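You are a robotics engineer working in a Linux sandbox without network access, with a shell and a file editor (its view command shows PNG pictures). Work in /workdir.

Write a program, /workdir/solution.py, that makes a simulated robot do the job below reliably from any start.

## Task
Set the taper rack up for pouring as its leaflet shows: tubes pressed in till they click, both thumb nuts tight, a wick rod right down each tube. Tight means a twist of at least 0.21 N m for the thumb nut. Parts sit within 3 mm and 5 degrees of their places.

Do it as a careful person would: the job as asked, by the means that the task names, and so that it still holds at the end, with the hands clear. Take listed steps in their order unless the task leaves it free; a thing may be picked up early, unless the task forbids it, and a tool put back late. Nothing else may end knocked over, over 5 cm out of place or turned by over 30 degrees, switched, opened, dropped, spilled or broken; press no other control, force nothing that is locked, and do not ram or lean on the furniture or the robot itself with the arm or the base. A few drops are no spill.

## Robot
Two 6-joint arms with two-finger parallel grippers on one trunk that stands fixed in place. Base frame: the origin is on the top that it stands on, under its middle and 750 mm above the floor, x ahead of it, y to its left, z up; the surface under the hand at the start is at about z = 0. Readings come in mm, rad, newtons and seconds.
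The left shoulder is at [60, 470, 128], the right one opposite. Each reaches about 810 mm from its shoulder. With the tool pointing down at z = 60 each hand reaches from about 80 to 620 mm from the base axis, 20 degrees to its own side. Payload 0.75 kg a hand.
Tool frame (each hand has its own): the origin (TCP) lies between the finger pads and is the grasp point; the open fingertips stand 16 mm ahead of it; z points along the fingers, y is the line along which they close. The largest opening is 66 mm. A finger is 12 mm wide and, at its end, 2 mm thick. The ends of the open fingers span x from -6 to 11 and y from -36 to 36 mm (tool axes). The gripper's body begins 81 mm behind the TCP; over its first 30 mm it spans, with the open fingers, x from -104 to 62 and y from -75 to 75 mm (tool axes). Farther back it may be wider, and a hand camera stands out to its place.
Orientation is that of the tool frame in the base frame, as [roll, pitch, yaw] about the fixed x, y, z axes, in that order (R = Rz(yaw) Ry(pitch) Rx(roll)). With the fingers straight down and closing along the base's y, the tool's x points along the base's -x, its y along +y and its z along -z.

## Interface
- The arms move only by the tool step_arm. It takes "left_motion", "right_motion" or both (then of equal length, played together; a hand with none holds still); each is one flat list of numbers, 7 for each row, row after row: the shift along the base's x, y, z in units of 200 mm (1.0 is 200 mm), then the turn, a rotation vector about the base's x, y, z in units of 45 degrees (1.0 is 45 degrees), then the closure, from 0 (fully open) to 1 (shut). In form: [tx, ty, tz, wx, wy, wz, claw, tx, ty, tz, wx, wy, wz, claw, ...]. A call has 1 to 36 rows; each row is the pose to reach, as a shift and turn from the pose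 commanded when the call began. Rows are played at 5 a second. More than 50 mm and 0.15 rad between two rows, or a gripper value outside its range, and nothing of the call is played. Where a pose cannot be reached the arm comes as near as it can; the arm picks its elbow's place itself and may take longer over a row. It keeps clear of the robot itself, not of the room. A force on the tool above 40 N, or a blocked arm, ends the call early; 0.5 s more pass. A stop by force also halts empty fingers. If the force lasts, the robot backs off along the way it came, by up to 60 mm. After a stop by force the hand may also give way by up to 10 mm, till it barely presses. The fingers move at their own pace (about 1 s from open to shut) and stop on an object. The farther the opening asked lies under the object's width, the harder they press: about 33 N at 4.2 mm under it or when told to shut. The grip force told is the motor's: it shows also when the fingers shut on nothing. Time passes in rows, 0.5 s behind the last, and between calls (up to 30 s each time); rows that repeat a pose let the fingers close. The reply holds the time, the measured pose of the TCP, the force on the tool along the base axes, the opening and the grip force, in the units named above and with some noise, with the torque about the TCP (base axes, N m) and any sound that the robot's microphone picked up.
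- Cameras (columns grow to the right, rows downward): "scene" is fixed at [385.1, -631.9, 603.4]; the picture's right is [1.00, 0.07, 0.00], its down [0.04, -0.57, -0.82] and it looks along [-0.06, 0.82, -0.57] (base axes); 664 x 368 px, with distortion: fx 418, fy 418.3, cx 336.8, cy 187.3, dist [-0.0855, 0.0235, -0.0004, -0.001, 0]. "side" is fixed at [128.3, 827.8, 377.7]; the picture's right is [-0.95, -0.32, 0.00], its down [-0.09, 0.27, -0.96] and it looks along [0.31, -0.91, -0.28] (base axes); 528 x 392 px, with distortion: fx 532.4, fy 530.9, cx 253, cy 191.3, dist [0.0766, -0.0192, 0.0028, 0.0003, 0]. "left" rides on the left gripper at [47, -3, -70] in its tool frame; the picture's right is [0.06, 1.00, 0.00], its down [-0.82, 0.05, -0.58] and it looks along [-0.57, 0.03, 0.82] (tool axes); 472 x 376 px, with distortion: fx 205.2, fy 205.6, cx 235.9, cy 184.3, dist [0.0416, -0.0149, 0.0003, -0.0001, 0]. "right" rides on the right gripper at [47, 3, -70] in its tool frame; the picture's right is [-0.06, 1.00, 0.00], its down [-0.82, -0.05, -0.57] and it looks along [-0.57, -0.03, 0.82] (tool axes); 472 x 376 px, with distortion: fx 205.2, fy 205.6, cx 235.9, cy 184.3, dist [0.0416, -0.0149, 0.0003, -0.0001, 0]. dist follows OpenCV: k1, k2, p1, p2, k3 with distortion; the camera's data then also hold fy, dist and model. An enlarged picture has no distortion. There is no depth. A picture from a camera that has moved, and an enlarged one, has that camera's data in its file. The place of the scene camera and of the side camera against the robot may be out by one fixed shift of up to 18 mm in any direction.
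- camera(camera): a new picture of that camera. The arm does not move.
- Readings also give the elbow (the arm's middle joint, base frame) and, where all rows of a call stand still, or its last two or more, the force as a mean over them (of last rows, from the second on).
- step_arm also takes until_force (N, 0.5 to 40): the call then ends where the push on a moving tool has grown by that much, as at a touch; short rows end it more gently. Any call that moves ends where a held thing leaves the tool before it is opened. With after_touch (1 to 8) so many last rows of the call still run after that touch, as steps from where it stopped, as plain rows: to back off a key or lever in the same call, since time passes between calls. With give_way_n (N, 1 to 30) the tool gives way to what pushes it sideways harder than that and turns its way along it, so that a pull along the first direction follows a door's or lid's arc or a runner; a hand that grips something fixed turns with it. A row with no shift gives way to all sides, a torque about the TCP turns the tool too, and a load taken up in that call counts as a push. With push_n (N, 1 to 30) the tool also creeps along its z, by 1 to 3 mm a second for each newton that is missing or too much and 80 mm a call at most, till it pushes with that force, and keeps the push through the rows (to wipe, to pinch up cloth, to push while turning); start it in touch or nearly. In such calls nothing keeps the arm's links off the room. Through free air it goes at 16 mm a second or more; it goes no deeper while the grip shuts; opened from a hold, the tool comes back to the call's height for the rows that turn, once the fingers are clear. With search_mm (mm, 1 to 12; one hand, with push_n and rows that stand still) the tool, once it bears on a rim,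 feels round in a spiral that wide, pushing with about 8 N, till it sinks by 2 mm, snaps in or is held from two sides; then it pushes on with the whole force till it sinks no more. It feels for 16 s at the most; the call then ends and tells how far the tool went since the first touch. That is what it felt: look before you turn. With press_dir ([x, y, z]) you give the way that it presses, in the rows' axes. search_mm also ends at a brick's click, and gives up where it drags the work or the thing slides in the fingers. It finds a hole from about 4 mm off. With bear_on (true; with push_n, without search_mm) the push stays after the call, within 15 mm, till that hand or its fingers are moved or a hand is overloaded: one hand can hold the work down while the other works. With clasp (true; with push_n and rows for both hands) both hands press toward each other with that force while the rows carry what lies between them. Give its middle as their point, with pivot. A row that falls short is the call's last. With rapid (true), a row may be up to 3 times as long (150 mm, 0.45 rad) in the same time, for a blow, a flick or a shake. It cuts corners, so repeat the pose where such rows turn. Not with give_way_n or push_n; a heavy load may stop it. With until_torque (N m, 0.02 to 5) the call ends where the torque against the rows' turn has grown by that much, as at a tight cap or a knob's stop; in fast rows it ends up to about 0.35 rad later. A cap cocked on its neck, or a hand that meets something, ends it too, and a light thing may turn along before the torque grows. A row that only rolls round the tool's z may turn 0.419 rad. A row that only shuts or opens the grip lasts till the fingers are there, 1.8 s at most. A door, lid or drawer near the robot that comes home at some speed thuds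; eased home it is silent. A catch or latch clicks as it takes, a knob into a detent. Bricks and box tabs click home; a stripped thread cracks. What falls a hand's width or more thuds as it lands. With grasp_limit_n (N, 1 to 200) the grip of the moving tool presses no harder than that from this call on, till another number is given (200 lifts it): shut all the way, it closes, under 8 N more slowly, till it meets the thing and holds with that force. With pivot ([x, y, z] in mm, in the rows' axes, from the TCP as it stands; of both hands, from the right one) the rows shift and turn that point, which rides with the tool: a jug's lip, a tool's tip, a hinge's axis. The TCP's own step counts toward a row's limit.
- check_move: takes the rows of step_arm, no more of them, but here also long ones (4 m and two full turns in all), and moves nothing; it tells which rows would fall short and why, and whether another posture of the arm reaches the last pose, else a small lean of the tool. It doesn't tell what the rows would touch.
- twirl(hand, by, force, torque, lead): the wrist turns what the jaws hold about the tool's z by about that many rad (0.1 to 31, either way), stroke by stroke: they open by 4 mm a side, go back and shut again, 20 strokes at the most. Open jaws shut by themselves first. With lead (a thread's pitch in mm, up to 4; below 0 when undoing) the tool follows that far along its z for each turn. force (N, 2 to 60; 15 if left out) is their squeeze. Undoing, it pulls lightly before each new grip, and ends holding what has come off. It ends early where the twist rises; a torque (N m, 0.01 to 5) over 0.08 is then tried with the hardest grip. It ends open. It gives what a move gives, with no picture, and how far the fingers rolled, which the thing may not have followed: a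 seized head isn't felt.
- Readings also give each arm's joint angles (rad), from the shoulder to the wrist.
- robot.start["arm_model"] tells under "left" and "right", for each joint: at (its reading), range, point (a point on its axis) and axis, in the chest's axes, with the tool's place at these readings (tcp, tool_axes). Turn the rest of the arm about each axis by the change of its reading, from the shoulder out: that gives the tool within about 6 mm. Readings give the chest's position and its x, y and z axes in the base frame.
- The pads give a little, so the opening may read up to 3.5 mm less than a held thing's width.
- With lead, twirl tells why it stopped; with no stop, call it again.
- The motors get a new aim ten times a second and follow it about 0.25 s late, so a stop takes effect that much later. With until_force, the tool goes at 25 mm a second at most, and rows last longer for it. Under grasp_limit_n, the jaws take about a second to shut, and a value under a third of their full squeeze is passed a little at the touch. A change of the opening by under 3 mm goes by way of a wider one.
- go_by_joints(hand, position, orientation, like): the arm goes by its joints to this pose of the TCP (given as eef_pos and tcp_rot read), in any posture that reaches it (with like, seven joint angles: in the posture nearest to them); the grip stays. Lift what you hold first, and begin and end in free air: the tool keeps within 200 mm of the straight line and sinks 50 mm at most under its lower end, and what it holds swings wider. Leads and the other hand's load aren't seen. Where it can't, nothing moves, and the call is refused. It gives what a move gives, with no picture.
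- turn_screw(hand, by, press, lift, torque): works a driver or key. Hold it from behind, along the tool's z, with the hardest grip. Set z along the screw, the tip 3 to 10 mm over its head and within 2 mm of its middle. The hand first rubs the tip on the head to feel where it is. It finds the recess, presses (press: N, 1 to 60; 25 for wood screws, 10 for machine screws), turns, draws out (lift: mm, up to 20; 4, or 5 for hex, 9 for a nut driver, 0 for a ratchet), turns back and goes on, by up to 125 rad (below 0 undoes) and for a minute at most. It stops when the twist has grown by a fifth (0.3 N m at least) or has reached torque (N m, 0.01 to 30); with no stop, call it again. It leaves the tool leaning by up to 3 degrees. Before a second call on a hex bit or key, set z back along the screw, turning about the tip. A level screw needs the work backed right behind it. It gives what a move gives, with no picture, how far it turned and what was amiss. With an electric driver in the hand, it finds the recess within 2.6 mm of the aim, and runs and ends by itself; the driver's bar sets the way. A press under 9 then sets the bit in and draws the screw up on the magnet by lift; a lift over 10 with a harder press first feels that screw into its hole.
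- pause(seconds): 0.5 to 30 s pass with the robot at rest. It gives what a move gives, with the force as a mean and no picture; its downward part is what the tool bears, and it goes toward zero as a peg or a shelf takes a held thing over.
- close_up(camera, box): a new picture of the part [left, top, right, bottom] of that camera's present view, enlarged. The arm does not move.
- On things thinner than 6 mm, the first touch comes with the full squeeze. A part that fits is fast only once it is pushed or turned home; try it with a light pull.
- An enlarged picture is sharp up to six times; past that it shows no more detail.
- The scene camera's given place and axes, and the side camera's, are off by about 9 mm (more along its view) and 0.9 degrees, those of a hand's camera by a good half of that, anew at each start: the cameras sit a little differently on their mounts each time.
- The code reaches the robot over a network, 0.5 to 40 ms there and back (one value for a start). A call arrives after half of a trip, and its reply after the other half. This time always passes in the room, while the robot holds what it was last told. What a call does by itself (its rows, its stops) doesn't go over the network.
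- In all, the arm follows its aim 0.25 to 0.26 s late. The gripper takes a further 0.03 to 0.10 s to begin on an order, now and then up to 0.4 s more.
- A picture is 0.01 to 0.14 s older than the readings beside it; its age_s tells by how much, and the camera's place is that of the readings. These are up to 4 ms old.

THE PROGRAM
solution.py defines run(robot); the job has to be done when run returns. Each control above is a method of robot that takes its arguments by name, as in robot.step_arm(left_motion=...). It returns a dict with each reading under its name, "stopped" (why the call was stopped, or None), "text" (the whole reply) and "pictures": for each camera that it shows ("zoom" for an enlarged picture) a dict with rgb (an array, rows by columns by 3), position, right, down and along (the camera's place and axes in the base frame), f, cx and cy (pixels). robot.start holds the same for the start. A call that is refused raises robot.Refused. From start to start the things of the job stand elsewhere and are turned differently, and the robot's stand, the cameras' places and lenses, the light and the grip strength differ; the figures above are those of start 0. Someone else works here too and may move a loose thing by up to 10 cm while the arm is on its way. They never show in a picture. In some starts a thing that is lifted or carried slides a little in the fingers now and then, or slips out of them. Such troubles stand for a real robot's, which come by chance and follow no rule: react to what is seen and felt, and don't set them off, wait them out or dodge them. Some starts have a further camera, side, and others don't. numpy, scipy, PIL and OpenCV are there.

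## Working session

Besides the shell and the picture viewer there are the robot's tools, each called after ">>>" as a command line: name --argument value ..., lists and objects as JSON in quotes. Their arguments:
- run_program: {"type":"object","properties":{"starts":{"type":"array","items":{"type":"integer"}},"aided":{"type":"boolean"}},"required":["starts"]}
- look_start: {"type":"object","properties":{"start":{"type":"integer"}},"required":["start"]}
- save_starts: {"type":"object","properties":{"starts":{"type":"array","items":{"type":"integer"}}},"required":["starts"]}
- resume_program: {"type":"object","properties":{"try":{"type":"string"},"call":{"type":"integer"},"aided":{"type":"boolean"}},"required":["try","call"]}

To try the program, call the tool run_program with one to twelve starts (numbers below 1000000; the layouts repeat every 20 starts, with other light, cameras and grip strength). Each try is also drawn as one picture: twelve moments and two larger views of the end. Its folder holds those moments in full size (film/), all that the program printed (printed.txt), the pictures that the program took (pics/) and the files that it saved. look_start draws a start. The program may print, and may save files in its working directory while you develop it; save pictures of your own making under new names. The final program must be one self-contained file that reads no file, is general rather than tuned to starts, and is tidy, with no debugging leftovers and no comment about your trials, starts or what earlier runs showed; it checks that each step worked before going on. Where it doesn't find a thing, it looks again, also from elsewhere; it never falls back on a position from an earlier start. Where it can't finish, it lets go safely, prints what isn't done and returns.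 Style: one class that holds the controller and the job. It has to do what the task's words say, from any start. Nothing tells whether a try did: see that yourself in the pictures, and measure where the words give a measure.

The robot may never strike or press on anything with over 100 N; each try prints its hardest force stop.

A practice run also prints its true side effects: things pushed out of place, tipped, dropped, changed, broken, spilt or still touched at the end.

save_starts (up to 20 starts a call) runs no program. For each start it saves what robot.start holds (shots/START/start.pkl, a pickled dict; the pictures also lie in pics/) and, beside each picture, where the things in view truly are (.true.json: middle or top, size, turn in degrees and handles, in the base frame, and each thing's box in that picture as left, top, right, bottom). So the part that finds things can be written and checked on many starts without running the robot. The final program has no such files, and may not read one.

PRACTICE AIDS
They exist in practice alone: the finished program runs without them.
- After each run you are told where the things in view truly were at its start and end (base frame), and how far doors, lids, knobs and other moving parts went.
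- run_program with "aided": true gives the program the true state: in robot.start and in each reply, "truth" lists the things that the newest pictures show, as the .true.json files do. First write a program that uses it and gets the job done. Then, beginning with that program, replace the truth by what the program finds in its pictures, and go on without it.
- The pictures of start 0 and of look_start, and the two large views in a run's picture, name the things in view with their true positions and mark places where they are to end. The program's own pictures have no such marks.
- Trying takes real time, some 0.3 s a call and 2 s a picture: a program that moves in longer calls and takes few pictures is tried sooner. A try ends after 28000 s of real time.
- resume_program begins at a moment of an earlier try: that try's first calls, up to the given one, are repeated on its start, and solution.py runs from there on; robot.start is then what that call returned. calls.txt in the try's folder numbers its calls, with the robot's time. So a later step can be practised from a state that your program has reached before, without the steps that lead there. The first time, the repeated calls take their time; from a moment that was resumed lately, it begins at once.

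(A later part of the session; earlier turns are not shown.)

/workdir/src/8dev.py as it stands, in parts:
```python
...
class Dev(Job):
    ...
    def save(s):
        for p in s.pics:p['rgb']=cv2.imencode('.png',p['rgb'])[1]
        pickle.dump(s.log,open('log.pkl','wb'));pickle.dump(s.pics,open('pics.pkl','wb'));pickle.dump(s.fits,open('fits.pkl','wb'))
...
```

>>> run_program --starts '[180,201,202,203,204,205,206,207,208,209,210,211]'

```text
start 180: the program ran to its end; ended at 1047 s after 664 calls; force stops 0; side effects: none; picture: runs/046_start180/film.png
truly, at the start (base frame, mm): rack base middle [428.0, 67.0, 59.0], turned -95.0 degrees; wick rod middle [450.0, -219.0, 71.0], turned 111.0 degrees; wick rod middle [430.0, -167.0, 71.0], turned 111.0 degrees; wick rod middle [379.0, -185.0, 71.0], turned 111.0 degrees; wick rod middle [398.0, -238.0, 71.0], turned 111.0 degrees; pouring trough middle [145.0, 189.0, 10.0], turned 70.0 degrees; mould tube middle [478.0, 301.0, 59.0], turned 106.0 degrees; mould tube middle [463.0, 355.0, 59.0], turned 106.0 degrees; mould tube middle [409.0, 340.0, 59.0], turned 106.0 degrees; mould tube middle [424.0, 286.0, 59.0], turned 106.0 degrees; thumb nut middle [318.0, 288.0, 8.0], turned 50.0 degrees; thumb nut middle [286.0, 17.0, 8.0], turned 78.0 degrees; tube block middle [444.0, 321.0, 11.0], turned -74.0 degrees; rod block middle [415.0, -202.0, 20.0], turned -69.0 degrees; taper rack leaflet middle [630.0, 198.0, 133.0], turned -87.0 degrees; lantern post middle [410.0, -380.0, 69.0], turned -90.0 degrees
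truly, at the end (base frame, mm): rack base middle [395.0, 92.0, 59.0], turned -113.0 degrees; wick rod middle [387.0, 74.0, 75.0], turned 153.0 degrees; wick rod middle [371.0, 37.0, 75.0], turned 113.0 degrees; wick rod middle [402.0, 111.0, 75.0], turned 148.0 degrees; wick rod middle [417.0, 148.0, 75.0], turned 162.0 degrees; pouring trough middle [394.0, 92.0, 108.0], turned 67.0 degrees; mould tube middle [418.0, 148.0, 57.0], turned 51.0 degrees; mould tube middle [402.0, 111.0, 57.0], turned 54.0 degrees; mould tube middle [371.0, 37.0, 57.0], turned 72.0 degrees; mould tube middle [387.0, 74.0, 57.0], turned 43.0 degrees; thumb nut middle [439.0, 199.0, 114.0], turned -16.0 degrees; thumb nut middle [350.0, -14.0, 114.0], turned -164.0 degrees; lantern post middle [410.0, -380.0, 69.0], turned -90.0 degrees; lantern post middle [410.0, -440.0, 69.0], turned -90.0 degrees; lantern roof middle [295.0, -420.0, 32.0], turned -85.0 degrees; lantern post middle [470.0, -380.0, 69.0], turned -90.0 degrees
Trying again: the nut has left the fingers.
The rack is set up.

start 201: the program ran to its end; ended at 797 s after 482 calls; force stops 0; side effects: none; picture: runs/046_start201/film.png
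truly, at the start (base frame, mm): rack base middle [418.0, 41.0, 59.0], turned -58.0 degrees; wick rod middle [405.0, -206.0, 71.0], turned 128.0 degrees; wick rod middle [371.0, -162.0, 71.0], turned 128.0 degrees; wick rod middle [326.0, -194.0, 71.0], turned 128.0 degrees; wick rod middle [360.0, -240.0, 71.0], turned 128.0 degrees; pouring trough middle [169.0, 44.0, 10.0], turned -119.0 degrees; mould tube middle [314.0, 288.0, 59.0], turned 71.0 degrees; mould tube middle [333.0, 341.0, 59.0], turned 71.0 degrees; mould tube middle [280.0, 359.0, 59.0], turned 71.0 degrees; mould tube middle [262.0, 306.0, 59.0], turned 71.0 degrees; thumb nut middle [182.0, 214.0, 8.0], turned 33.0 degrees; thumb nut middle [204.0, -134.0, 8.0], turned -142.0 degrees; tube block middle [297.0, 323.0, 11.0], turned -109.0 degrees; rod block middle [366.0, -200.0, 20.0], turned -52.0 degrees; taper rack leaflet middle [640.0, 67.0, 133.0], turned -91.0 degrees; lantern post middle [410.0, -380.0, 69.0], turned -90.0 degrees
truly, at the end (base frame, mm): rack base middle [384.0, 23.0, 59.0], turned -76.0 degrees; wick rod middle [389.0, 4.0, 75.0], turned 118.0 degrees; wick rod middle [399.0, -36.0, 75.0], turned 122.0 degrees; wick rod middle [379.0, 42.0, 75.0], turned 97.0 degrees; wick rod middle [369.0, 81.0, 75.0], turned 160.0 degrees; pouring trough middle [383.0, 23.0, 108.0], turned -76.0 degrees; mould tube middle [370.0, 81.0, 57.0], turned 56.0 degrees; mould tube middle [379.0, 42.0, 57.0], turned 73.0 degrees; mould tube middle [398.0, -35.0, 57.0], turned 52.0 degrees; mould tube middle [389.0, 3.0, 57.0], turned 52.0 degrees; thumb nut middle [356.0, 135.0, 114.0], turned -132.0 degrees; thumb nut middle [411.0, -89.0, 114.0], turned 17.0 degrees; lantern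 post middle [410.0, -380.0, 69.0], turned -90.0 degrees; lantern post middle [410.0, -440.0, 69.0], turned -90.0 degrees; lantern roof middle [295.0, -420.0, 32.0], turned -85.0 degrees; lantern post middle [470.0, -380.0, 69.0], turned -90.0 degrees
The rack is set up.

start 202: the program ran to its end; ended at 855 s after 513 calls; force stops 0; side effects: none; picture: runs/046_start202/film.png
truly, at the start (base frame, mm): rack base middle [360.0, 52.0, 59.0], turned -77.0 degrees; wick rod middle [476.0, -222.0, 71.0], turned 90.0 degrees; wick rod middle [476.0, -166.0, 71.0], turned 90.0 degrees; wick rod middle [421.0, -164.0, 71.0], turned 90.0 degrees; wick rod middle [420.0, -221.0, 71.0], turned 90.0 degrees; pouring trough middle [159.0, 161.0, 10.0], turned 112.0 degrees; mould tube middle [465.0, 306.0, 59.0], turned 95.0 degrees; mould tube middle [461.0, 361.0, 59.0], turned 95.0 degrees; mould tube middle [405.0, 357.0, 59.0], turned 95.0 degrees; mould tube middle [409.0, 301.0, 59.0], turned 95.0 degrees; thumb nut middle [265.0, 188.0, 8.0], turned -164.0 degrees; thumb nut middle [227.0, -1.0, 8.0], turned -90.0 degrees; rod block middle [449.0, -193.0, 20.0], turned -90.0 degrees; tube block middle [435.0, 331.0, 11.0], turned -85.0 degrees; taper rack leaflet middle [631.0, 34.0, 133.0], turned -86.0 degrees; lantern post middle [410.0, -380.0, 69.0], turned -90.0 degrees
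truly, at the end (base frame, mm): rack base middle [359.0, 52.0, 59.0], turned -77.0 degrees; wick rod middle [364.0, 32.0, 75.0], turned 119.0 degrees; wick rod middle [373.0, -6.0, 75.0], turned 104.0 degrees; wick rod middle [355.0, 72.0, 75.0], turned 94.0 degrees; wick rod middle [346.0, 110.0, 75.0], turned 130.0 degrees; pouring trough middle [360.0, 51.0, 108.0], turned 103.0 degrees; mould tube middle [346.0, 110.0, 57.0], turned 63.0 degrees; mould tube middle [355.0, 71.0, 57.0], turned 77.0 degrees; mould tube middle [373.0, -7.0, 57.0], turned 55.0 degrees; mould tube middle [364.0, 32.0, 57.0], turned 65.0 degrees; thumb nut middle [385.0, -60.0, 114.0], turned 67.0 degrees; thumb nut middle [334.0, 164.0, 114.0], turned 110.0 degrees; lantern post middle [410.0, -380.0, 69.0], turned -90.0 degrees; lantern post middle [410.0, -440.0, 69.0], turned -90.0 degrees; lantern roof middle [295.0, -420.0, 32.0], turned -85.0 degrees; lantern post middle [470.0, -380.0, 69.0], turned -90.0 degrees
The rack is set up.

start 203: the program ran to its end; ended at 861 s after 517 calls; force stops 0; side effects: none; picture: runs/046_start203/film.png
truly, at the start (base frame, mm): rack base middle [391.0, 61.0, 59.0], turned 92.0 degrees; wick rod middle [420.0, -216.0, 71.0], turned 57.0 degrees; wick rod middle [451.0, -170.0, 71.0], turned 57.0 degrees; wick rod middle [406.0, -138.0, 71.0], turned 57.0 degrees; wick rod middle [374.0, -184.0, 71.0], turned 57.0 degrees; pouring trough middle [194.0, 89.0, 10.0], turned -123.0 degrees; mould tube middle [477.0, 280.0, 59.0], turned 92.0 degrees; mould tube middle [475.0, 336.0, 59.0], turned 92.0 degrees; mould tube middle [419.0, 334.0, 59.0], turned 92.0 degrees; mould tube middle [421.0, 278.0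, 59.0], turned 92.0 degrees; thumb nut middle [228.0, 299.0, 8.0], turned -120.0 degrees; thumb nut middle [189.0, -73.0, 8.0], turned 116.0 degrees; tube block middle [448.0, 307.0, 11.0], turned -88.0 degrees; rod block middle [413.0, -177.0, 20.0], turned -123.0 degrees; taper rack leaflet middle [637.0, 56.0, 133.0], turned -92.0 degrees; lantern post middle [410.0, -380.0, 69.0], turned -90.0 degrees
truly, at the end (base frame, mm): rack base middle [391.0, 60.0, 59.0], turned 92.0 degrees; wick rod middle [390.0, 81.0, 75.0], turned 89.0 degrees; wick rod middle [393.0, 0.0, 75.0], turned 49.0 degrees; wick rod middle [392.0, 41.0, 75.0], turned 172.0 degrees; wick rod middle [388.0, 121.0, 75.0], turned 96.0 degrees; pouring trough middle [391.0, 60.0, 108.0], turned -88.0 degrees; mould tube middle [389.0, 120.0, 57.0], turned 41.0 degrees; mould tube middle [390.0, 80.0, 57.0], turned 71.0 degrees; mould tube middle [393.0, 0.0, 57.0], turned 59.0 degrees; mould tube middle [391.0, 40.0, 57.0], turned 68.0 degrees; thumb nut middle [387.0, 175.0, 114.0], turned 56.0 degrees; thumb nut middle [394.0, -55.0, 114.0], turned -84.0 degrees; lantern post middle [410.0, -380.0, 69.0], turned -90.0 degrees; lantern post middle [410.0, -440.0, 69.0], turned -90.0 degrees; lantern roof middle [295.0, -420.0, 32.0], turned -85.0 degrees; lantern post middle [470.0, -380.0, 69.0], turned -90.0 degrees
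Trying again: the tube has left the fingers.
Trying again: the tube has left the fingers.
Trying again: a tube stands loose.
Trying again: the nut has left the fingers.
The rack is set up.

start 204: the program ran to its end; ended at 766 s after 470 calls; force stops 0; side effects: none; picture: runs/046_start204/film.png
truly, at the start (base frame, mm): rack base middle [395.0, 77.0, 59.0], turned -99.0 degrees; wick rod middle [453.0, -184.0, 71.0], turned 94.0 degrees; wick rod middle [449.0, -129.0, 71.0], turned 94.0 degrees; wick rod middle [395.0, -130.0, 71.0], turned 94.0 degrees; wick rod middle [397.0, -187.0, 71.0], turned 94.0 degrees; pouring trough middle [186.0, 133.0, 10.0], turned -160.0 degrees; mould tube middle [433.0, 270.0, 59.0], turned 98.0 degrees; mould tube middle [425.0, 325.0, 59.0], turned 98.0 degrees; mould tube middle [369.0, 318.0, 59.0], turned 98.0 degrees; mould tube middle [377.0, 262.0, 59.0], turned 98.0 degrees; thumb nut middle [176.0, 245.0, 8.0], turned 85.0 degrees; thumb nut middle [269.0, -126.0, 8.0], turned -3.0 degrees; tube block middle [401.0, 294.0, 11.0], turned -82.0 degrees; rod block middle [424.0, -157.0, 20.0], turned -86.0 degrees; taper rack leaflet middle [612.0, -32.0, 133.0], turned -92.0 degrees; lantern post middle [410.0, -380.0, 69.0], turned -90.0 degrees
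truly, at the end (base frame, mm): rack base middle [395.0, 77.0, 59.0], turned -99.0 degrees; wick rod middle [392.0, 56.0, 75.0], turned 142.0 degrees; wick rod middle [386.0, 18.0, 75.0], turned 84.0 degrees; wick rod middle [398.0, 97.0, 75.0], turned 117.0 degrees; wick rod middle [404.0, 136.0, 75.0], turned 165.0 degrees; pouring trough middle [396.0, 77.0, 108.0], turned -99.0 degrees; mould tube middle [404.0, 136.0, 57.0], turned 52.0 degrees; mould tube middle [398.0, 97.0, 57.0], turned 51.0 degrees; mould tube middle [386.0, 18.0, 57.0], turned 69.0 degrees; mould tube middle [392.0, 57.0, 57.0], turned 60.0 degrees; thumb nut middle [413.0, 190.0, 114.0], turned 116.0 degrees; thumb nut middle [378.0, -37.0, 114.0], turned -179.0 degrees; lantern post middle [410.0, -380.0, 69.0], turned -90.0 degrees; lantern post middle [410.0, -440.0, 69.0], turned -90.0 degrees; lantern roof middle [295.0, -420.0, 32.0], turned -85.0 degrees; lantern post middle [470.0, -380.0, 69.0], turned -90.0 degrees
The rack is set up.

start 205: the program ran to its end; ended at 789 s after 478 calls; force stops 0; side effects: none; picture: runs/046_start205/film.png
truly, at the start (base frame, mm): rack base middle [316.0, 111.0, 59.0], turned -94.0 degrees; wick rod middle [332.0, -141.0, 71.0], turned 89.0 degrees; wick rod middle [334.0, -86.0, 71.0], turned 89.0 degrees; wick rod middle [279.0, -83.0, 71.0], turned 89.0 degrees; wick rod middle [276.0, -139.0, 71.0], turned 89.0 degrees; pouring trough middle [207.0, 136.0, 10.0], turned -99.0 degrees; mould tube middle [356.0, 323.0, 59.0], turned 64.0 degrees; mould tube middle [381.0, 373.0, 59.0], turned 64.0 degrees; mould tube middle [330.0, 398.0, 59.0], turned 64.0 degrees; mould tube middle [306.0, 347.0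, 59.0], turned 64.0 degrees; thumb nut middle [111.0, 297.0, 8.0], turned -121.0 degrees; thumb nut middle [206.0, -141.0, 8.0], turned 165.0 degrees; lantern post middle [420.0, -390.0, 69.0], turned -90.0 degrees; lantern post middle [360.0, -390.0, 69.0], turned -90.0 degrees; lantern post middle [420.0, -330.0, 69.0], turned -90.0 degrees; lantern post middle [360.0, -330.0, 69.0], turned -90.0 degrees
truly, at the end (base frame, mm): rack base middle [316.0, 112.0, 59.0], turned -94.0 degrees; wick rod middle [315.0, 91.0, 75.0], turned 139.0 degrees; wick rod middle [312.0, 52.0, 75.0], turned 106.0 degrees; wick rod middle [321.0, 172.0, 75.0], turned 147.0 degrees; wick rod middle [317.0, 131.0, 75.0], turned 106.0 degrees; pouring trough middle [317.0, 111.0, 108.0], turned -94.0 degrees; mould tube middle [321.0, 171.0, 57.0], turned 22.0 degrees; mould tube middle [318.0, 131.0, 57.0], turned -22.0 degrees; mould tube middle [312.0, 52.0, 57.0], turned -16.0 degrees; mould tube middle [315.0, 92.0, 57.0], turned 14.0 degrees; thumb nut middle [325.0, 226.0, 114.0], turned -133.0 degrees; thumb nut middle [308.0, -3.0, 114.0], turned 86.0 degrees; lantern post middle [360.0, -390.0, 69.0], turned -90.0 degrees; lantern post middle [360.0, -330.0, 69.0], turned -90.0 degrees; lantern post middle [420.0, -390.0, 69.0], turned -90.0 degrees; lantern post middle [420.0, -330.0, 69.0], turned -90.0 degrees
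The rack is set up.

start 206: the program ran to its end; ended at 1880 s after 966 calls; force stops 0; side effects: none; picture: runs/046_start206/film.png
truly, at the start (base frame, mm): rack base middle [416.0, 80.0, 59.0], turned -78.0 degrees; wick rod middle [488.0, -212.0, 71.0], turned 96.0 degrees; wick rod middle [482.0, -156.0, 71.0], turned 96.0 degrees; wick rod middle [427.0, -160.0, 71.0], turned 96.0 degrees; wick rod middle [432.0, -216.0, 71.0], turned 96.0 degrees; pouring trough middle [295.0, 164.0, 10.0], turned -84.0 degrees; mould tube middle [452.0, 276.0, 59.0], turned 66.0 degrees; mould tube middle [476.0, 327.0, 59.0], turned 66.0 degrees; mould tube middle [425.0, 350.0, 59.0], turned 66.0 degrees; mould tube middle [401.0, 299.0, 59.0], turned 66.0 degrees; thumb nut middle [188.0, 216.0, 8.0], turned -32.0 degrees; thumb nut middle [349.0, -170.0, 8.0], turned -128.0 degrees; rod block middle [458.0, -186.0, 20.0], turned -84.0 degrees; lantern post middle [410.0, -380.0, 69.0], turned -90.0 degrees; lantern post middle [470.0, -380.0, 69.0], turned -90.0 degrees; tube block middle [439.0, 313.0, 11.0], turned -114.0 degrees
truly, at the end (base frame, mm): rack base middle [383.0, 71.0, 59.0], turned -94.0 degrees; wick rod middle [488.0, -212.0, 71.0], turned 96.0 degrees; wick rod middle [482.0, -156.0, 71.0], turned 96.0 degrees; wick rod middle [427.0, -160.0, 71.0], turned 96.0 degrees; wick rod middle [432.0, -216.0, 71.0], turned 96.0 degrees; pouring trough middle [295.0, 164.0, 10.0], turned -84.0 degrees; mould tube middle [381.0, 51.0, 57.0], turned 13.0 degrees; mould tube middle [384.0, 91.0, 57.0], turned 0.0 degrees; mould tube middle [-33.0, -47.0, 10.0], turned -144.0 degrees; mould tube middle [379.0, 11.0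, 57.0], turned 7.0 degrees; thumb nut middle [188.0, 216.0, 8.0], turned -32.0 degrees; thumb nut middle [349.0, -170.0, 8.0], turned -128.0 degrees; lantern post middle [410.0, -380.0, 69.0], turned -90.0 degrees; lantern post middle [410.0, -440.0, 69.0], turned -90.0 degrees; lantern roof middle [295.0, -420.0, 32.0], turned -85.0 degrees; lantern post middle [470.0, -380.0, 69.0], turned -90.0 degrees
Trying again: the tube has left the fingers.
Trying again: the tube has left the fingers.
Trying again: the tube has left the fingers.
Trying again: no further tube is to be had.
Trying again: no further tube is to be had.
Trying again: the fingers met something on the way down.
Trying again: no further tube is to be had.
Trying again: no further tube is to be had.
Trying again: no further tube is to be had.
Trying again: no further tube is to be had.
Trying again: no further tube is to be had.
Trying again: no further tube is to be had.
Trying again: no further tube is to be had.
Trying again: no further tube is to be had.
Trying again: no further tube is to be had.
Trying again: no further tube is to be had.
Trying again: no further tube is to be had.
Giving up: no further tube is to be had.
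Not done: 1 tubes to click in, 1 trough to put on, 2 nuts to tighten, 4 rods to put in.

start 207: the program ran to its end; ended at 1120 s after 680 calls; force stops 0; side effects: none; picture: runs/046_start207/film.png
truly, at the start (base frame, mm): rack base middle [418.0, 62.0, 59.0], turned -109.0 degrees; wick rod middle [469.0, -186.0, 71.0], turned 86.0 degrees; wick rod middle [473.0, -130.0, 71.0], turned 86.0 degrees; wick rod middle [419.0, -124.0, 71.0], turned 86.0 degrees; wick rod middle [413.0, -180.0, 71.0], turned 86.0 degrees; pouring trough middle [223.0, 63.0, 10.0], turned -88.0 degrees; mould tube middle [433.0, 304.0, 59.0], turned 127.0 degrees; mould tube middle [399.0, 348.0, 59.0], turned 127.0 degrees; mould tube middle [354.0, 314.0, 59.0], turned 127.0 degrees; mould tube middle [388.0, 270.0, 59.0], turned 127.0 degrees; thumb nut middle [138.0, 166.0, 8.0], turned -159.0 degrees; thumb nut middle [295.0, -62.0, 8.0], turned 121.0 degrees; rod block middle [444.0, -155.0, 20.0], turned -94.0 degrees; tube block middle [393.0, 309.0, 11.0], turned -53.0 degrees; lantern post middle [410.0, -380.0, 69.0], turned -90.0 degrees; taper rack leaflet middle [647.0, 87.0, 133.0], turned -90.0 degrees
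truly, at the end (base frame, mm): rack base middle [418.0, 62.0, 59.0], turned -109.0 degrees; wick rod middle [424.0, 81.0, 75.0], turned -138.0 degrees; wick rod middle [398.0, 5.0, 75.0], turned 107.0 degrees; wick rod middle [411.0, 43.0, 75.0], turned 104.0 degrees; wick rod middle [437.0, 118.0, 75.0], turned 157.0 degrees; pouring trough middle [418.0, 62.0, 108.0], turned -109.0 degrees; mould tube middle [438.0, 119.0, 57.0], turned 67.0 degrees; mould tube middle [411.0, 43.0, 57.0], turned 66.0 degrees; mould tube middle [398.0, 5.0, 57.0], turned 100.0 degrees; mould tube middle [424.0, 81.0, 57.0], turned 64.0 degrees; thumb nut middle [380.0, -47.0, 114.0], turned -177.0 degrees; thumb nut middle [456.0, 170.0, 114.0], turned -24.0 degrees; lantern post middle [410.0, -380.0, 69.0], turned -90.0 degrees; lantern post middle [410.0, -440.0, 69.0], turned -90.0 degrees; lantern roof middle [295.0, -420.0, 32.0], turned -85.0 degrees; lantern post middle [470.0, -380.0, 69.0], turned -90.0 degrees
Trying again: the nut has left the fingers.
Trying again: the nut is no longer where it was seen.
Trying again: the nut has been moved.
Trying again: the nut does not go on its stud.
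The rack is set up.

start 208: the program ran to its end; ended at 778 s after 467 calls; force stops 0; side effects: none; picture: runs/046_start208/film.png
truly, at the start (base frame, mm): rack base middle [384.0, 81.0, 59.0], turned -93.0 degrees; wick rod middle [463.0, -213.0, 71.0], turned 99.0 degrees; wick rod middle [455.0, -158.0, 71.0], turned 99.0 degrees; wick rod middle [401.0, -164.0, 71.0], turned 99.0 degrees; wick rod middle [407.0, -220.0, 71.0], turned 99.0 degrees; pouring trough middle [224.0, 75.0, 10.0], turned -130.0 degrees; mould tube middle [430.0, 294.0, 59.0], turned 73.0 degrees; mould tube middle [447.0, 347.0, 59.0], turned 73.0 degrees; mould tube middle [394.0, 364.0, 59.0], turned 73.0 degrees; mould tube middle [377.0, 311.0, 59.0], turned 73.0 degrees; thumb nut middle [214.0, 266.0, 8.0], turned 80.0 degrees; thumb nut middle [301.0, -182.0, 8.0], turned 162.0 degrees; rod block middle [432.0, -189.0, 20.0], turned -81.0 degrees; tube block middle [412.0, 329.0, 11.0], turned -107.0 degrees; taper rack leaflet middle [642.0, 25.0, 133.0], turned -91.0 degrees; lantern post middle [410.0, -380.0, 69.0], turned -90.0 degrees
truly, at the end (base frame, mm): rack base middle [384.0, 81.0, 59.0], turned -93.0 degrees; wick rod middle [382.0, 61.0, 75.0], turned 134.0 degrees; wick rod middle [380.0, 21.0, 75.0], turned 132.0 degrees; wick rod middle [385.0, 101.0, 75.0], turned 147.0 degrees; wick rod middle [387.0, 141.0, 75.0], turned 152.0 degrees; pouring trough middle [383.0, 81.0, 108.0], turned -93.0 degrees; mould tube middle [387.0, 141.0, 57.0], turned 28.0 degrees; mould tube middle [385.0, 101.0, 57.0], turned 62.0 degrees; mould tube middle [380.0, 21.0, 57.0], turned 64.0 degrees; mould tube middle [382.0, 61.0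, 57.0], turned 24.0 degrees; thumb nut middle [391.0, 195.0, 114.0], turned -85.0 degrees; thumb nut middle [377.0, -34.0, 114.0], turned -47.0 degrees; lantern post middle [410.0, -380.0, 69.0], turned -90.0 degrees; lantern post middle [410.0, -440.0, 69.0], turned -90.0 degrees; lantern roof middle [295.0, -420.0, 32.0], turned -85.0 degrees; lantern post middle [470.0, -380.0, 69.0], turned -90.0 degrees
Trying again: the rod met something on the way down.
The rack is set up.

start 209: the program ran to its end; ended at 746 s after 453 calls; force stops 0; side effects: none; picture: runs/046_start209/film.png
truly, at the start (base frame, mm): rack base middle [316.0, 45.0, 59.0], turned 23.0 degrees; wick rod middle [420.0, -139.0, 71.0], turned 121.0 degrees; wick rod middle [392.0, -91.0, 71.0], turned 121.0 degrees; wick rod middle [344.0, -117.0, 71.0], turned 121.0 degrees; wick rod middle [371.0, -166.0, 71.0], turned 120.0 degrees; pouring trough middle [125.0, 207.0, 10.0], turned 170.0 degrees; mould tube middle [430.0, 359.0, 59.0], turned 119.0 degrees; mould tube middle [402.0, 408.0, 59.0], turned 119.0 degrees; mould tube middle [353.0, 381.0, 59.0], turned 119.0 degrees; mould tube middle [381.0, 332.0, 59.0], turned 119.0 degrees; thumb nut middle [166.0, 325.0, 8.0], turned 113.0 degrees; thumb nut middle [138.0, 63.0, 8.0], turned 30.0 degrees; rod block middle [382.0, -128.0, 20.0], turned -59.0 degrees; tube block middle [392.0, 370.0, 11.0], turned -61.0 degrees; taper rack leaflet middle [581.0, 40.0, 133.0], turned -93.0 degrees; lantern post middle [360.0, -330.0, 69.0], turned -90.0 degrees
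truly, at the end (base frame, mm): rack base middle [316.0, 45.0, 59.0], turned 23.0 degrees; wick rod middle [298.0, 37.0, 75.0], turned 110.0 degrees; wick rod middle [260.0, 22.0, 75.0], turned 129.0 degrees; wick rod middle [334.0, 52.0, 75.0], turned 109.0 degrees; wick rod middle [371.0, 69.0, 75.0], turned 139.0 degrees; pouring trough middle [316.0, 46.0, 108.0], turned -157.0 degrees; mould tube middle [261.0, 22.0, 57.0], turned 132.0 degrees; mould tube middle [298.0, 37.0, 57.0], turned 129.0 degrees; mould tube middle [371.0, 68.0, 57.0], turned 88.0 degrees; mould tube middle [334.0, 53.0, 57.0], turned 140.0 degrees; thumb nut middle [422.0, 90.0, 114.0], turned -63.0 degrees; thumb nut middle [210.0, 1.0, 114.0], turned 10.0 degrees; lantern post middle [360.0, -390.0, 69.0], turned -90.0 degrees; lantern post middle [360.0, -330.0, 69.0], turned -90.0 degrees; lantern post middle [420.0, -390.0, 69.0], turned -90.0 degrees; lantern post middle [420.0, -330.0, 69.0], turned -90.0 degrees
The rack is set up.

start 210: the program ran to its end; ended at 826 s after 517 calls; force stops 0; side effects: none; picture: runs/046_start210/film.png
truly, at the start (base frame, mm): rack base middle [399.0, 64.0, 59.0], turned 115.0 degrees; wick rod middle [363.0, -224.0, 71.0], turned 73.0 degrees; wick rod middle [380.0, -171.0, 71.0], turned 73.0 degrees; wick rod middle [328.0, -153.0, 71.0], turned 73.0 degrees; wick rod middle [309.0, -206.0, 71.0], turned 73.0 degrees; pouring trough middle [270.0, 70.0, 10.0], turned -90.0 degrees; mould tube middle [338.0, 295.0, 59.0], turned 60.0 degrees; mould tube middle [366.0, 343.0, 59.0], turned 60.0 degrees; mould tube middle [318.0, 372.0, 59.0], turned 60.0 degrees; mould tube middle [290.0, 323.0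, 59.0], turned 60.0 degrees; thumb nut middle [209.0, 289.0, 8.0], turned -18.0 degrees; thumb nut middle [178.0, 57.0, 8.0], turned 65.0 degrees; rod block middle [345.0, -189.0, 20.0], turned -107.0 degrees; tube block middle [328.0, 333.0, 11.0], turned -120.0 degrees; taper rack leaflet middle [606.0, 22.0, 133.0], turned -91.0 degrees; lantern post middle [410.0, -380.0, 69.0], turned -90.0 degrees
truly, at the end (base frame, mm): rack base middle [368.0, 49.0, 59.0], turned 99.0 degrees; wick rod middle [364.0, 70.0, 75.0], turned 92.0 degrees; wick rod middle [376.0, -10.0, 75.0], turned 100.0 degrees; wick rod middle [371.0, 30.0, 75.0], turned 58.0 degrees; wick rod middle [358.0, 108.0, 75.0], turned 109.0 degrees; pouring trough middle [368.0, 50.0, 108.0], turned -81.0 degrees; mould tube middle [358.0, 109.0, 57.0], turned 31.0 degrees; mould tube middle [364.0, 69.0, 57.0], turned -11.0 degrees; mould tube middle [371.0, 30.0, 57.0], turned 25.0 degrees; mould tube middle [377.0, -10.0, 57.0], turned 6.0 degrees; thumb nut middle [350.0, 163.0, 114.0], turned 20.0 degrees; thumb nut middle [385.0, -64.0, 114.0], turned -147.0 degrees; lantern post middle [410.0, -380.0, 69.0], turned -90.0 degrees; lantern post middle [410.0, -440.0, 69.0], turned -90.0 degrees; lantern roof middle [295.0, -420.0, 32.0], turned -85.0 degrees; tube block middle [328.0, 333.0, 11.0], turned -121.0 degrees
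Trying again: the rod is not down its tube.
The rack is set up.

start 211: the program ran to its end; ended at 874 s after 535 calls; force stops 0; side effects: none; picture: runs/046_start211/film.png
truly, at the start (base frame, mm): rack base middle [400.0, 134.0, 59.0], turned -96.0 degrees; wick rod middle [446.0, -127.0, 71.0], turned 78.0 degrees; wick rod middle [458.0, -72.0, 71.0], turned 78.0 degrees; wick rod middle [405.0, -60.0, 71.0], turned 78.0 degrees; wick rod middle [392.0, -114.0, 71.0], turned 78.0 degrees; pouring trough middle [203.0, 83.0, 10.0], turned -149.0 degrees; mould tube middle [471.0, 350.0, 59.0], turned 73.0 degrees; mould tube middle [487.0, 403.0, 59.0], turned 73.0 degrees; mould tube middle [434.0, 420.0, 59.0], turned 73.0 degrees; mould tube middle [417.0, 366.0, 59.0], turned 73.0 degrees; thumb nut middle [233.0, 269.0, 8.0], turned 177.0 degrees; thumb nut middle [286.0, -117.0, 8.0], turned -29.0 degrees; lantern post middle [410.0, -390.0, 69.0], turned -90.0 degrees; lantern post middle [470.0, -390.0, 69.0], turned -90.0 degrees; lantern post middle [410.0, -330.0, 69.0], turned -90.0 degrees; lantern post middle [470.0, -330.0, 69.0], turned -90.0 degrees
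truly, at the end (base frame, mm): rack base middle [376.0, 142.0, 59.0], turned -108.0 degrees; wick rod middle [370.0, 124.0, 75.0], turned 125.0 degrees; wick rod middle [358.0, 86.0, 75.0], turned -164.0 degrees; wick rod middle [394.0, 200.0, 75.0], turned 95.0 degrees; wick rod middle [382.0, 161.0, 75.0], turned 122.0 degrees; pouring trough middle [376.0, 143.0, 108.0], turned -108.0 degrees; mould tube middle [394.0, 200.0, 57.0], turned 1.0 degrees; mould tube middle [382.0, 162.0, 57.0], turned -39.0 degrees; mould tube middle [358.0, 85.0, 57.0], turned -2.0 degrees; mould tube middle [370.0, 123.0, 57.0], turned 2.0 degrees; thumb nut middle [411.0, 252.0, 114.0], turned -174.0 degrees; thumb nut middle [341.0, 33.0, 114.0], turned 159.0 degrees; lantern post middle [410.0, -390.0, 69.0], turned -90.0 degrees; lantern post middle [410.0, -330.0, 69.0], turned -90.0 degrees; lantern roof middle [295.0, -370.0, 32.0], turned -85.0 degrees; lantern post middle [470.0, -390.0, 69.0], turned -90.0 degrees
Trying again: the nut is no longer where it was seen.
Trying again: the nut has been moved.
The rack is set up.
```

```bash
cd /workdir; diff solution.py runs/046_start206/solution.py && echo same; ls runs/046_start206 runs/046_start206/film; ls runs/046_start206/pics | wc -l; sed -n 1,5p runs/046_start206/calls.txt | cut -c1-220
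```

```text
same
runs/046_start206:
calls.txt
film
film.png
pics
printed.txt
solution.py

runs/046_start206/film:
00_0s.png
01_51s.png
02_104s.png
03_168s.png
04_275s.png
05_429s.png
06_669s.png
07_827s.png
08_1025s.png
09_1268s.png
10_1564s.png
11_1880s.png
936
1 1.6 s step_arm
2 1.6 s camera
3 1.7 s camera
4 1.7 s close_up
5 3.5 s step_arm
```

View /workdir/runs/046_start206/film.png

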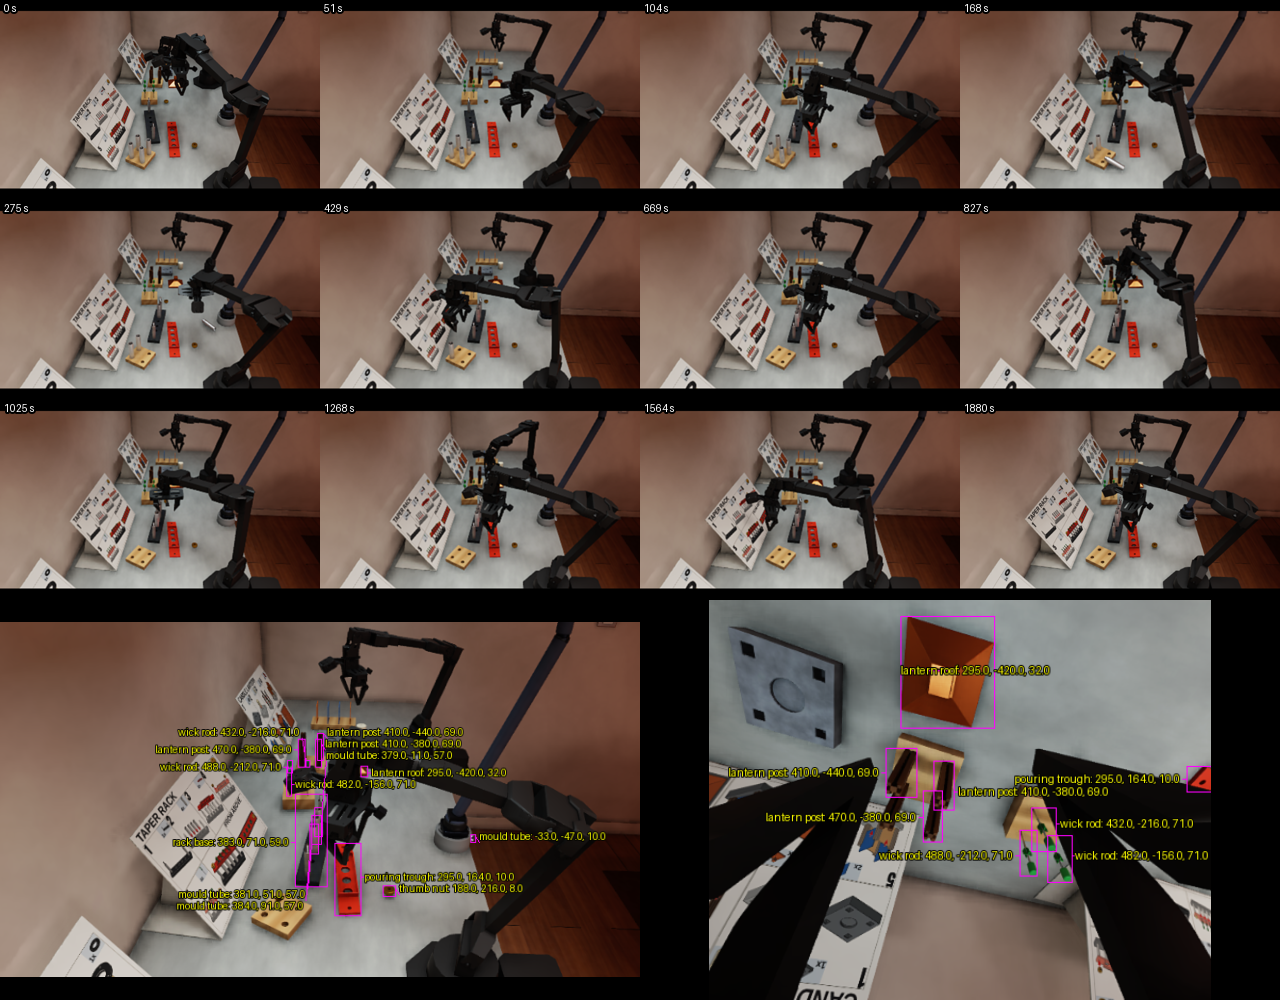

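```bash
cd /workdir; export OMP_NUM_THREADS=1; grep -n "^TWIST_MARKS\|^HOLES\|^POSTS\|HOLES, POSTS" solution.py; python3 - <<'E'
import numpy as np
from PIL import Image
import glob
D={
202:((359,52,-77),[(364,32),(373,-6),(355,72),(346,110)],(360,51,103),[(346,110),(355,71),(373,-7),(364,32)],[(385,-60),(334,164)]),
203:((391,60,92),[(390,81),(393,0),(392,41),(388,121)],(391,60,-88),[(389,120),(390,80),(393,0),(391,40)],[(387,175),(394,-55)]),
204:((395,77,-99),[(392,56),(386,18),(398,97),(404,136)],(396,77,-99),[(404,136),(398,97),(386,18),(392,57)],[(413,190),(378,-37)]),
205:((316,112,-94),[(315,91),(312,52),(321,172),(317,131)],(317,111,-94),[(321,171),(318,131),(312,52),(315,92)],[(325,226),(308,-3)]),
207:((418,62,-109),[(424,81),(398,5),(411,43),(437,118)],(418,62,-109),[(438,119),(411,43),(398,5),(424,81)],[(380,-47),(456,170)]),
208:((384,81,-93),[(382,61),(380,21),(385,101),(387,141)],(383,81,-93),[(387,141),(385,101),(380,21),(382,61)],[(391,195),(377,-34)]),
209:((316,45,23),[(298,37),(260,22),(334,52),(371,69)],(316,46,-157),[(261,22),(298,37),(371,68),(334,53)],[(422,90),(210,1)]),
210:((368,49,99),[(364,70),(376,-10),(371,30),(358,108)],(368,50,-81),[(358,109),(364,69),(371,30),(377,-10)],[(350,163),(385,-64)]),
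211:((376,142,-108),[(370,124),(358,86),(394,200),(382,161)],(376,143,-108),[(394,200),(382,162),(358,85),(370,123)],[(411,252),(341,33)])}
for s,(r,rods,tr,tubes,nuts) in D.items():
    a=np.radians(r[2]);u=np.array([np.cos(a),np.sin(a)]);c=np.array(r[:2])
    e=lambda P,X:max(min(np.linalg.norm(np.array(p)-c-x*u) for x in X) for p in P)
    print(s,'rods %.1f tubes %.1f nuts %.1f trough %.1f mm, %d deg'%(e(rods,(-60,-20,20,60)),e(tubes,(-60,-20,20,60)),e(nuts,(-115,115)),e([tr[:2]],(0,)),(tr[2]-r[2]+90)%180-90))
ims=[Image.open(sorted(glob.glob(f'runs/046_start{s}/film/*.png'))[-1]).convert('RGB') for s in D]
w,h=ims[0].size;M=Image.new('RGB',(3*w,3*h))
for i,im in enumerate(ims):M.paste(im.resize((w,h)),(i%3*w,i//3*h))
M.save('pics/ends046.png');print(M.size)
E
```

```text
412:HOLES, POSTS, SLOTS = (-60, -20, 20, 60), (-115, 115), ((-28, -28), (-28, 28), (28, 28), (28, -28))
747:TWIST_MARKS = (0.38, 0.34, 0.32, 0.3, 0.28, 0.26, 0.24, 0.24, 0.23, 0.23, 0.22, 0.22)  # N m; 0.21 counts as tight
202 rods 0.7 tubes 0.7 nuts 0.9 trough 1.4 mm, 0 deg
203 rods 1.4 tubes 0.7 nuts 1.0 trough 0.0 mm, 0 deg
204 rods 1.3 tubes 0.5 nuts 1.1 trough 1.0 mm, 0 deg
205 rods 1.1 tubes 1.2 nuts 1.2 trough 1.4 mm, 0 deg
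207 rods 0.9 tubes 0.5 nuts 0.9 trough 0.0 mm, 0 deg
208 rods 1.0 tubes 1.0 nuts 1.3 trough 1.0 mm, 0 deg
209 rods 0.9 tubes 0.5 nuts 0.9 trough 1.0 mm, 0 deg
210 rods 1.5 tubes 1.0 nuts 1.1 trough 1.0 mm, 0 deg
211 rods 1.2 tubes 1.1 nuts 0.8 trough 1.0 mm, 0 deg
(1920, 1200)
```

View /workdir/pics/ends046.png

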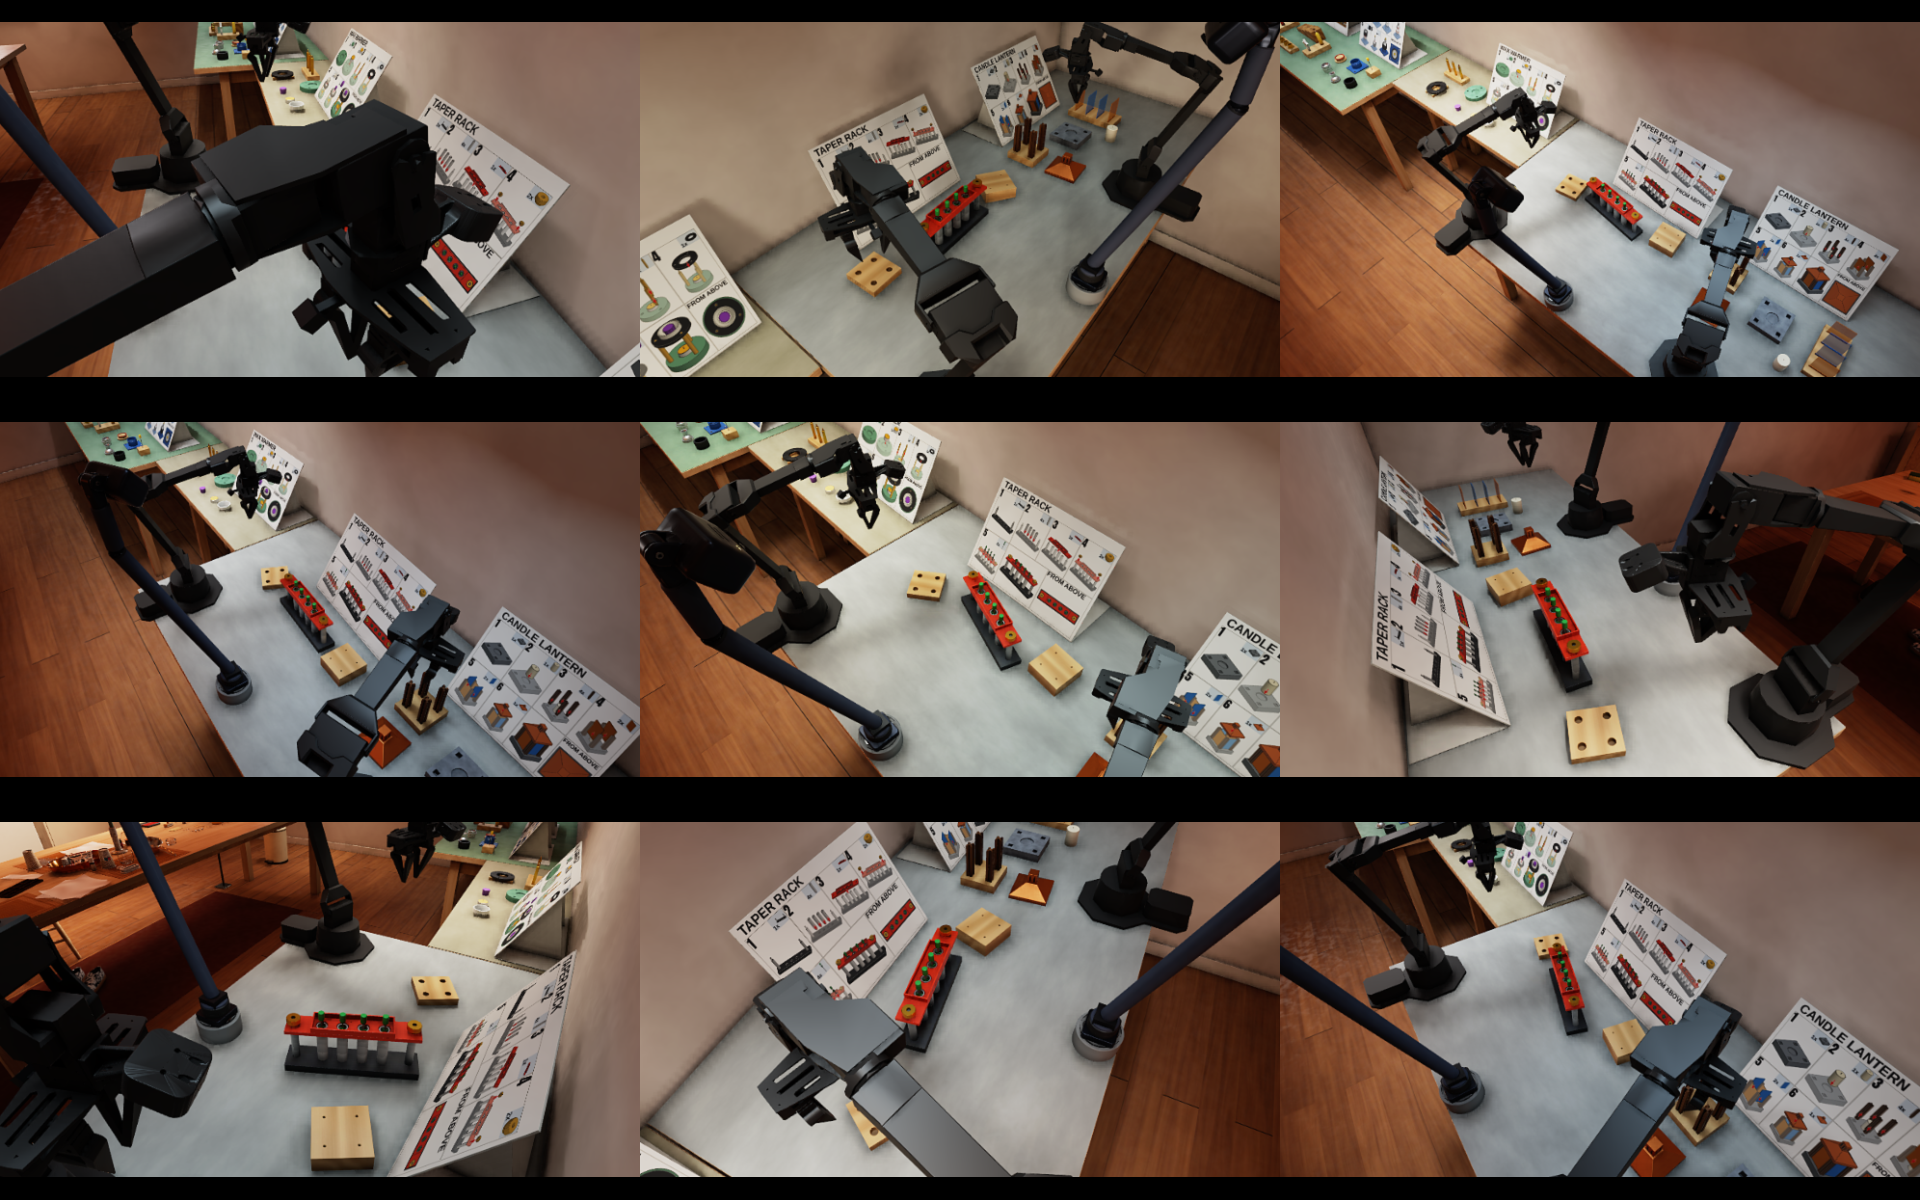

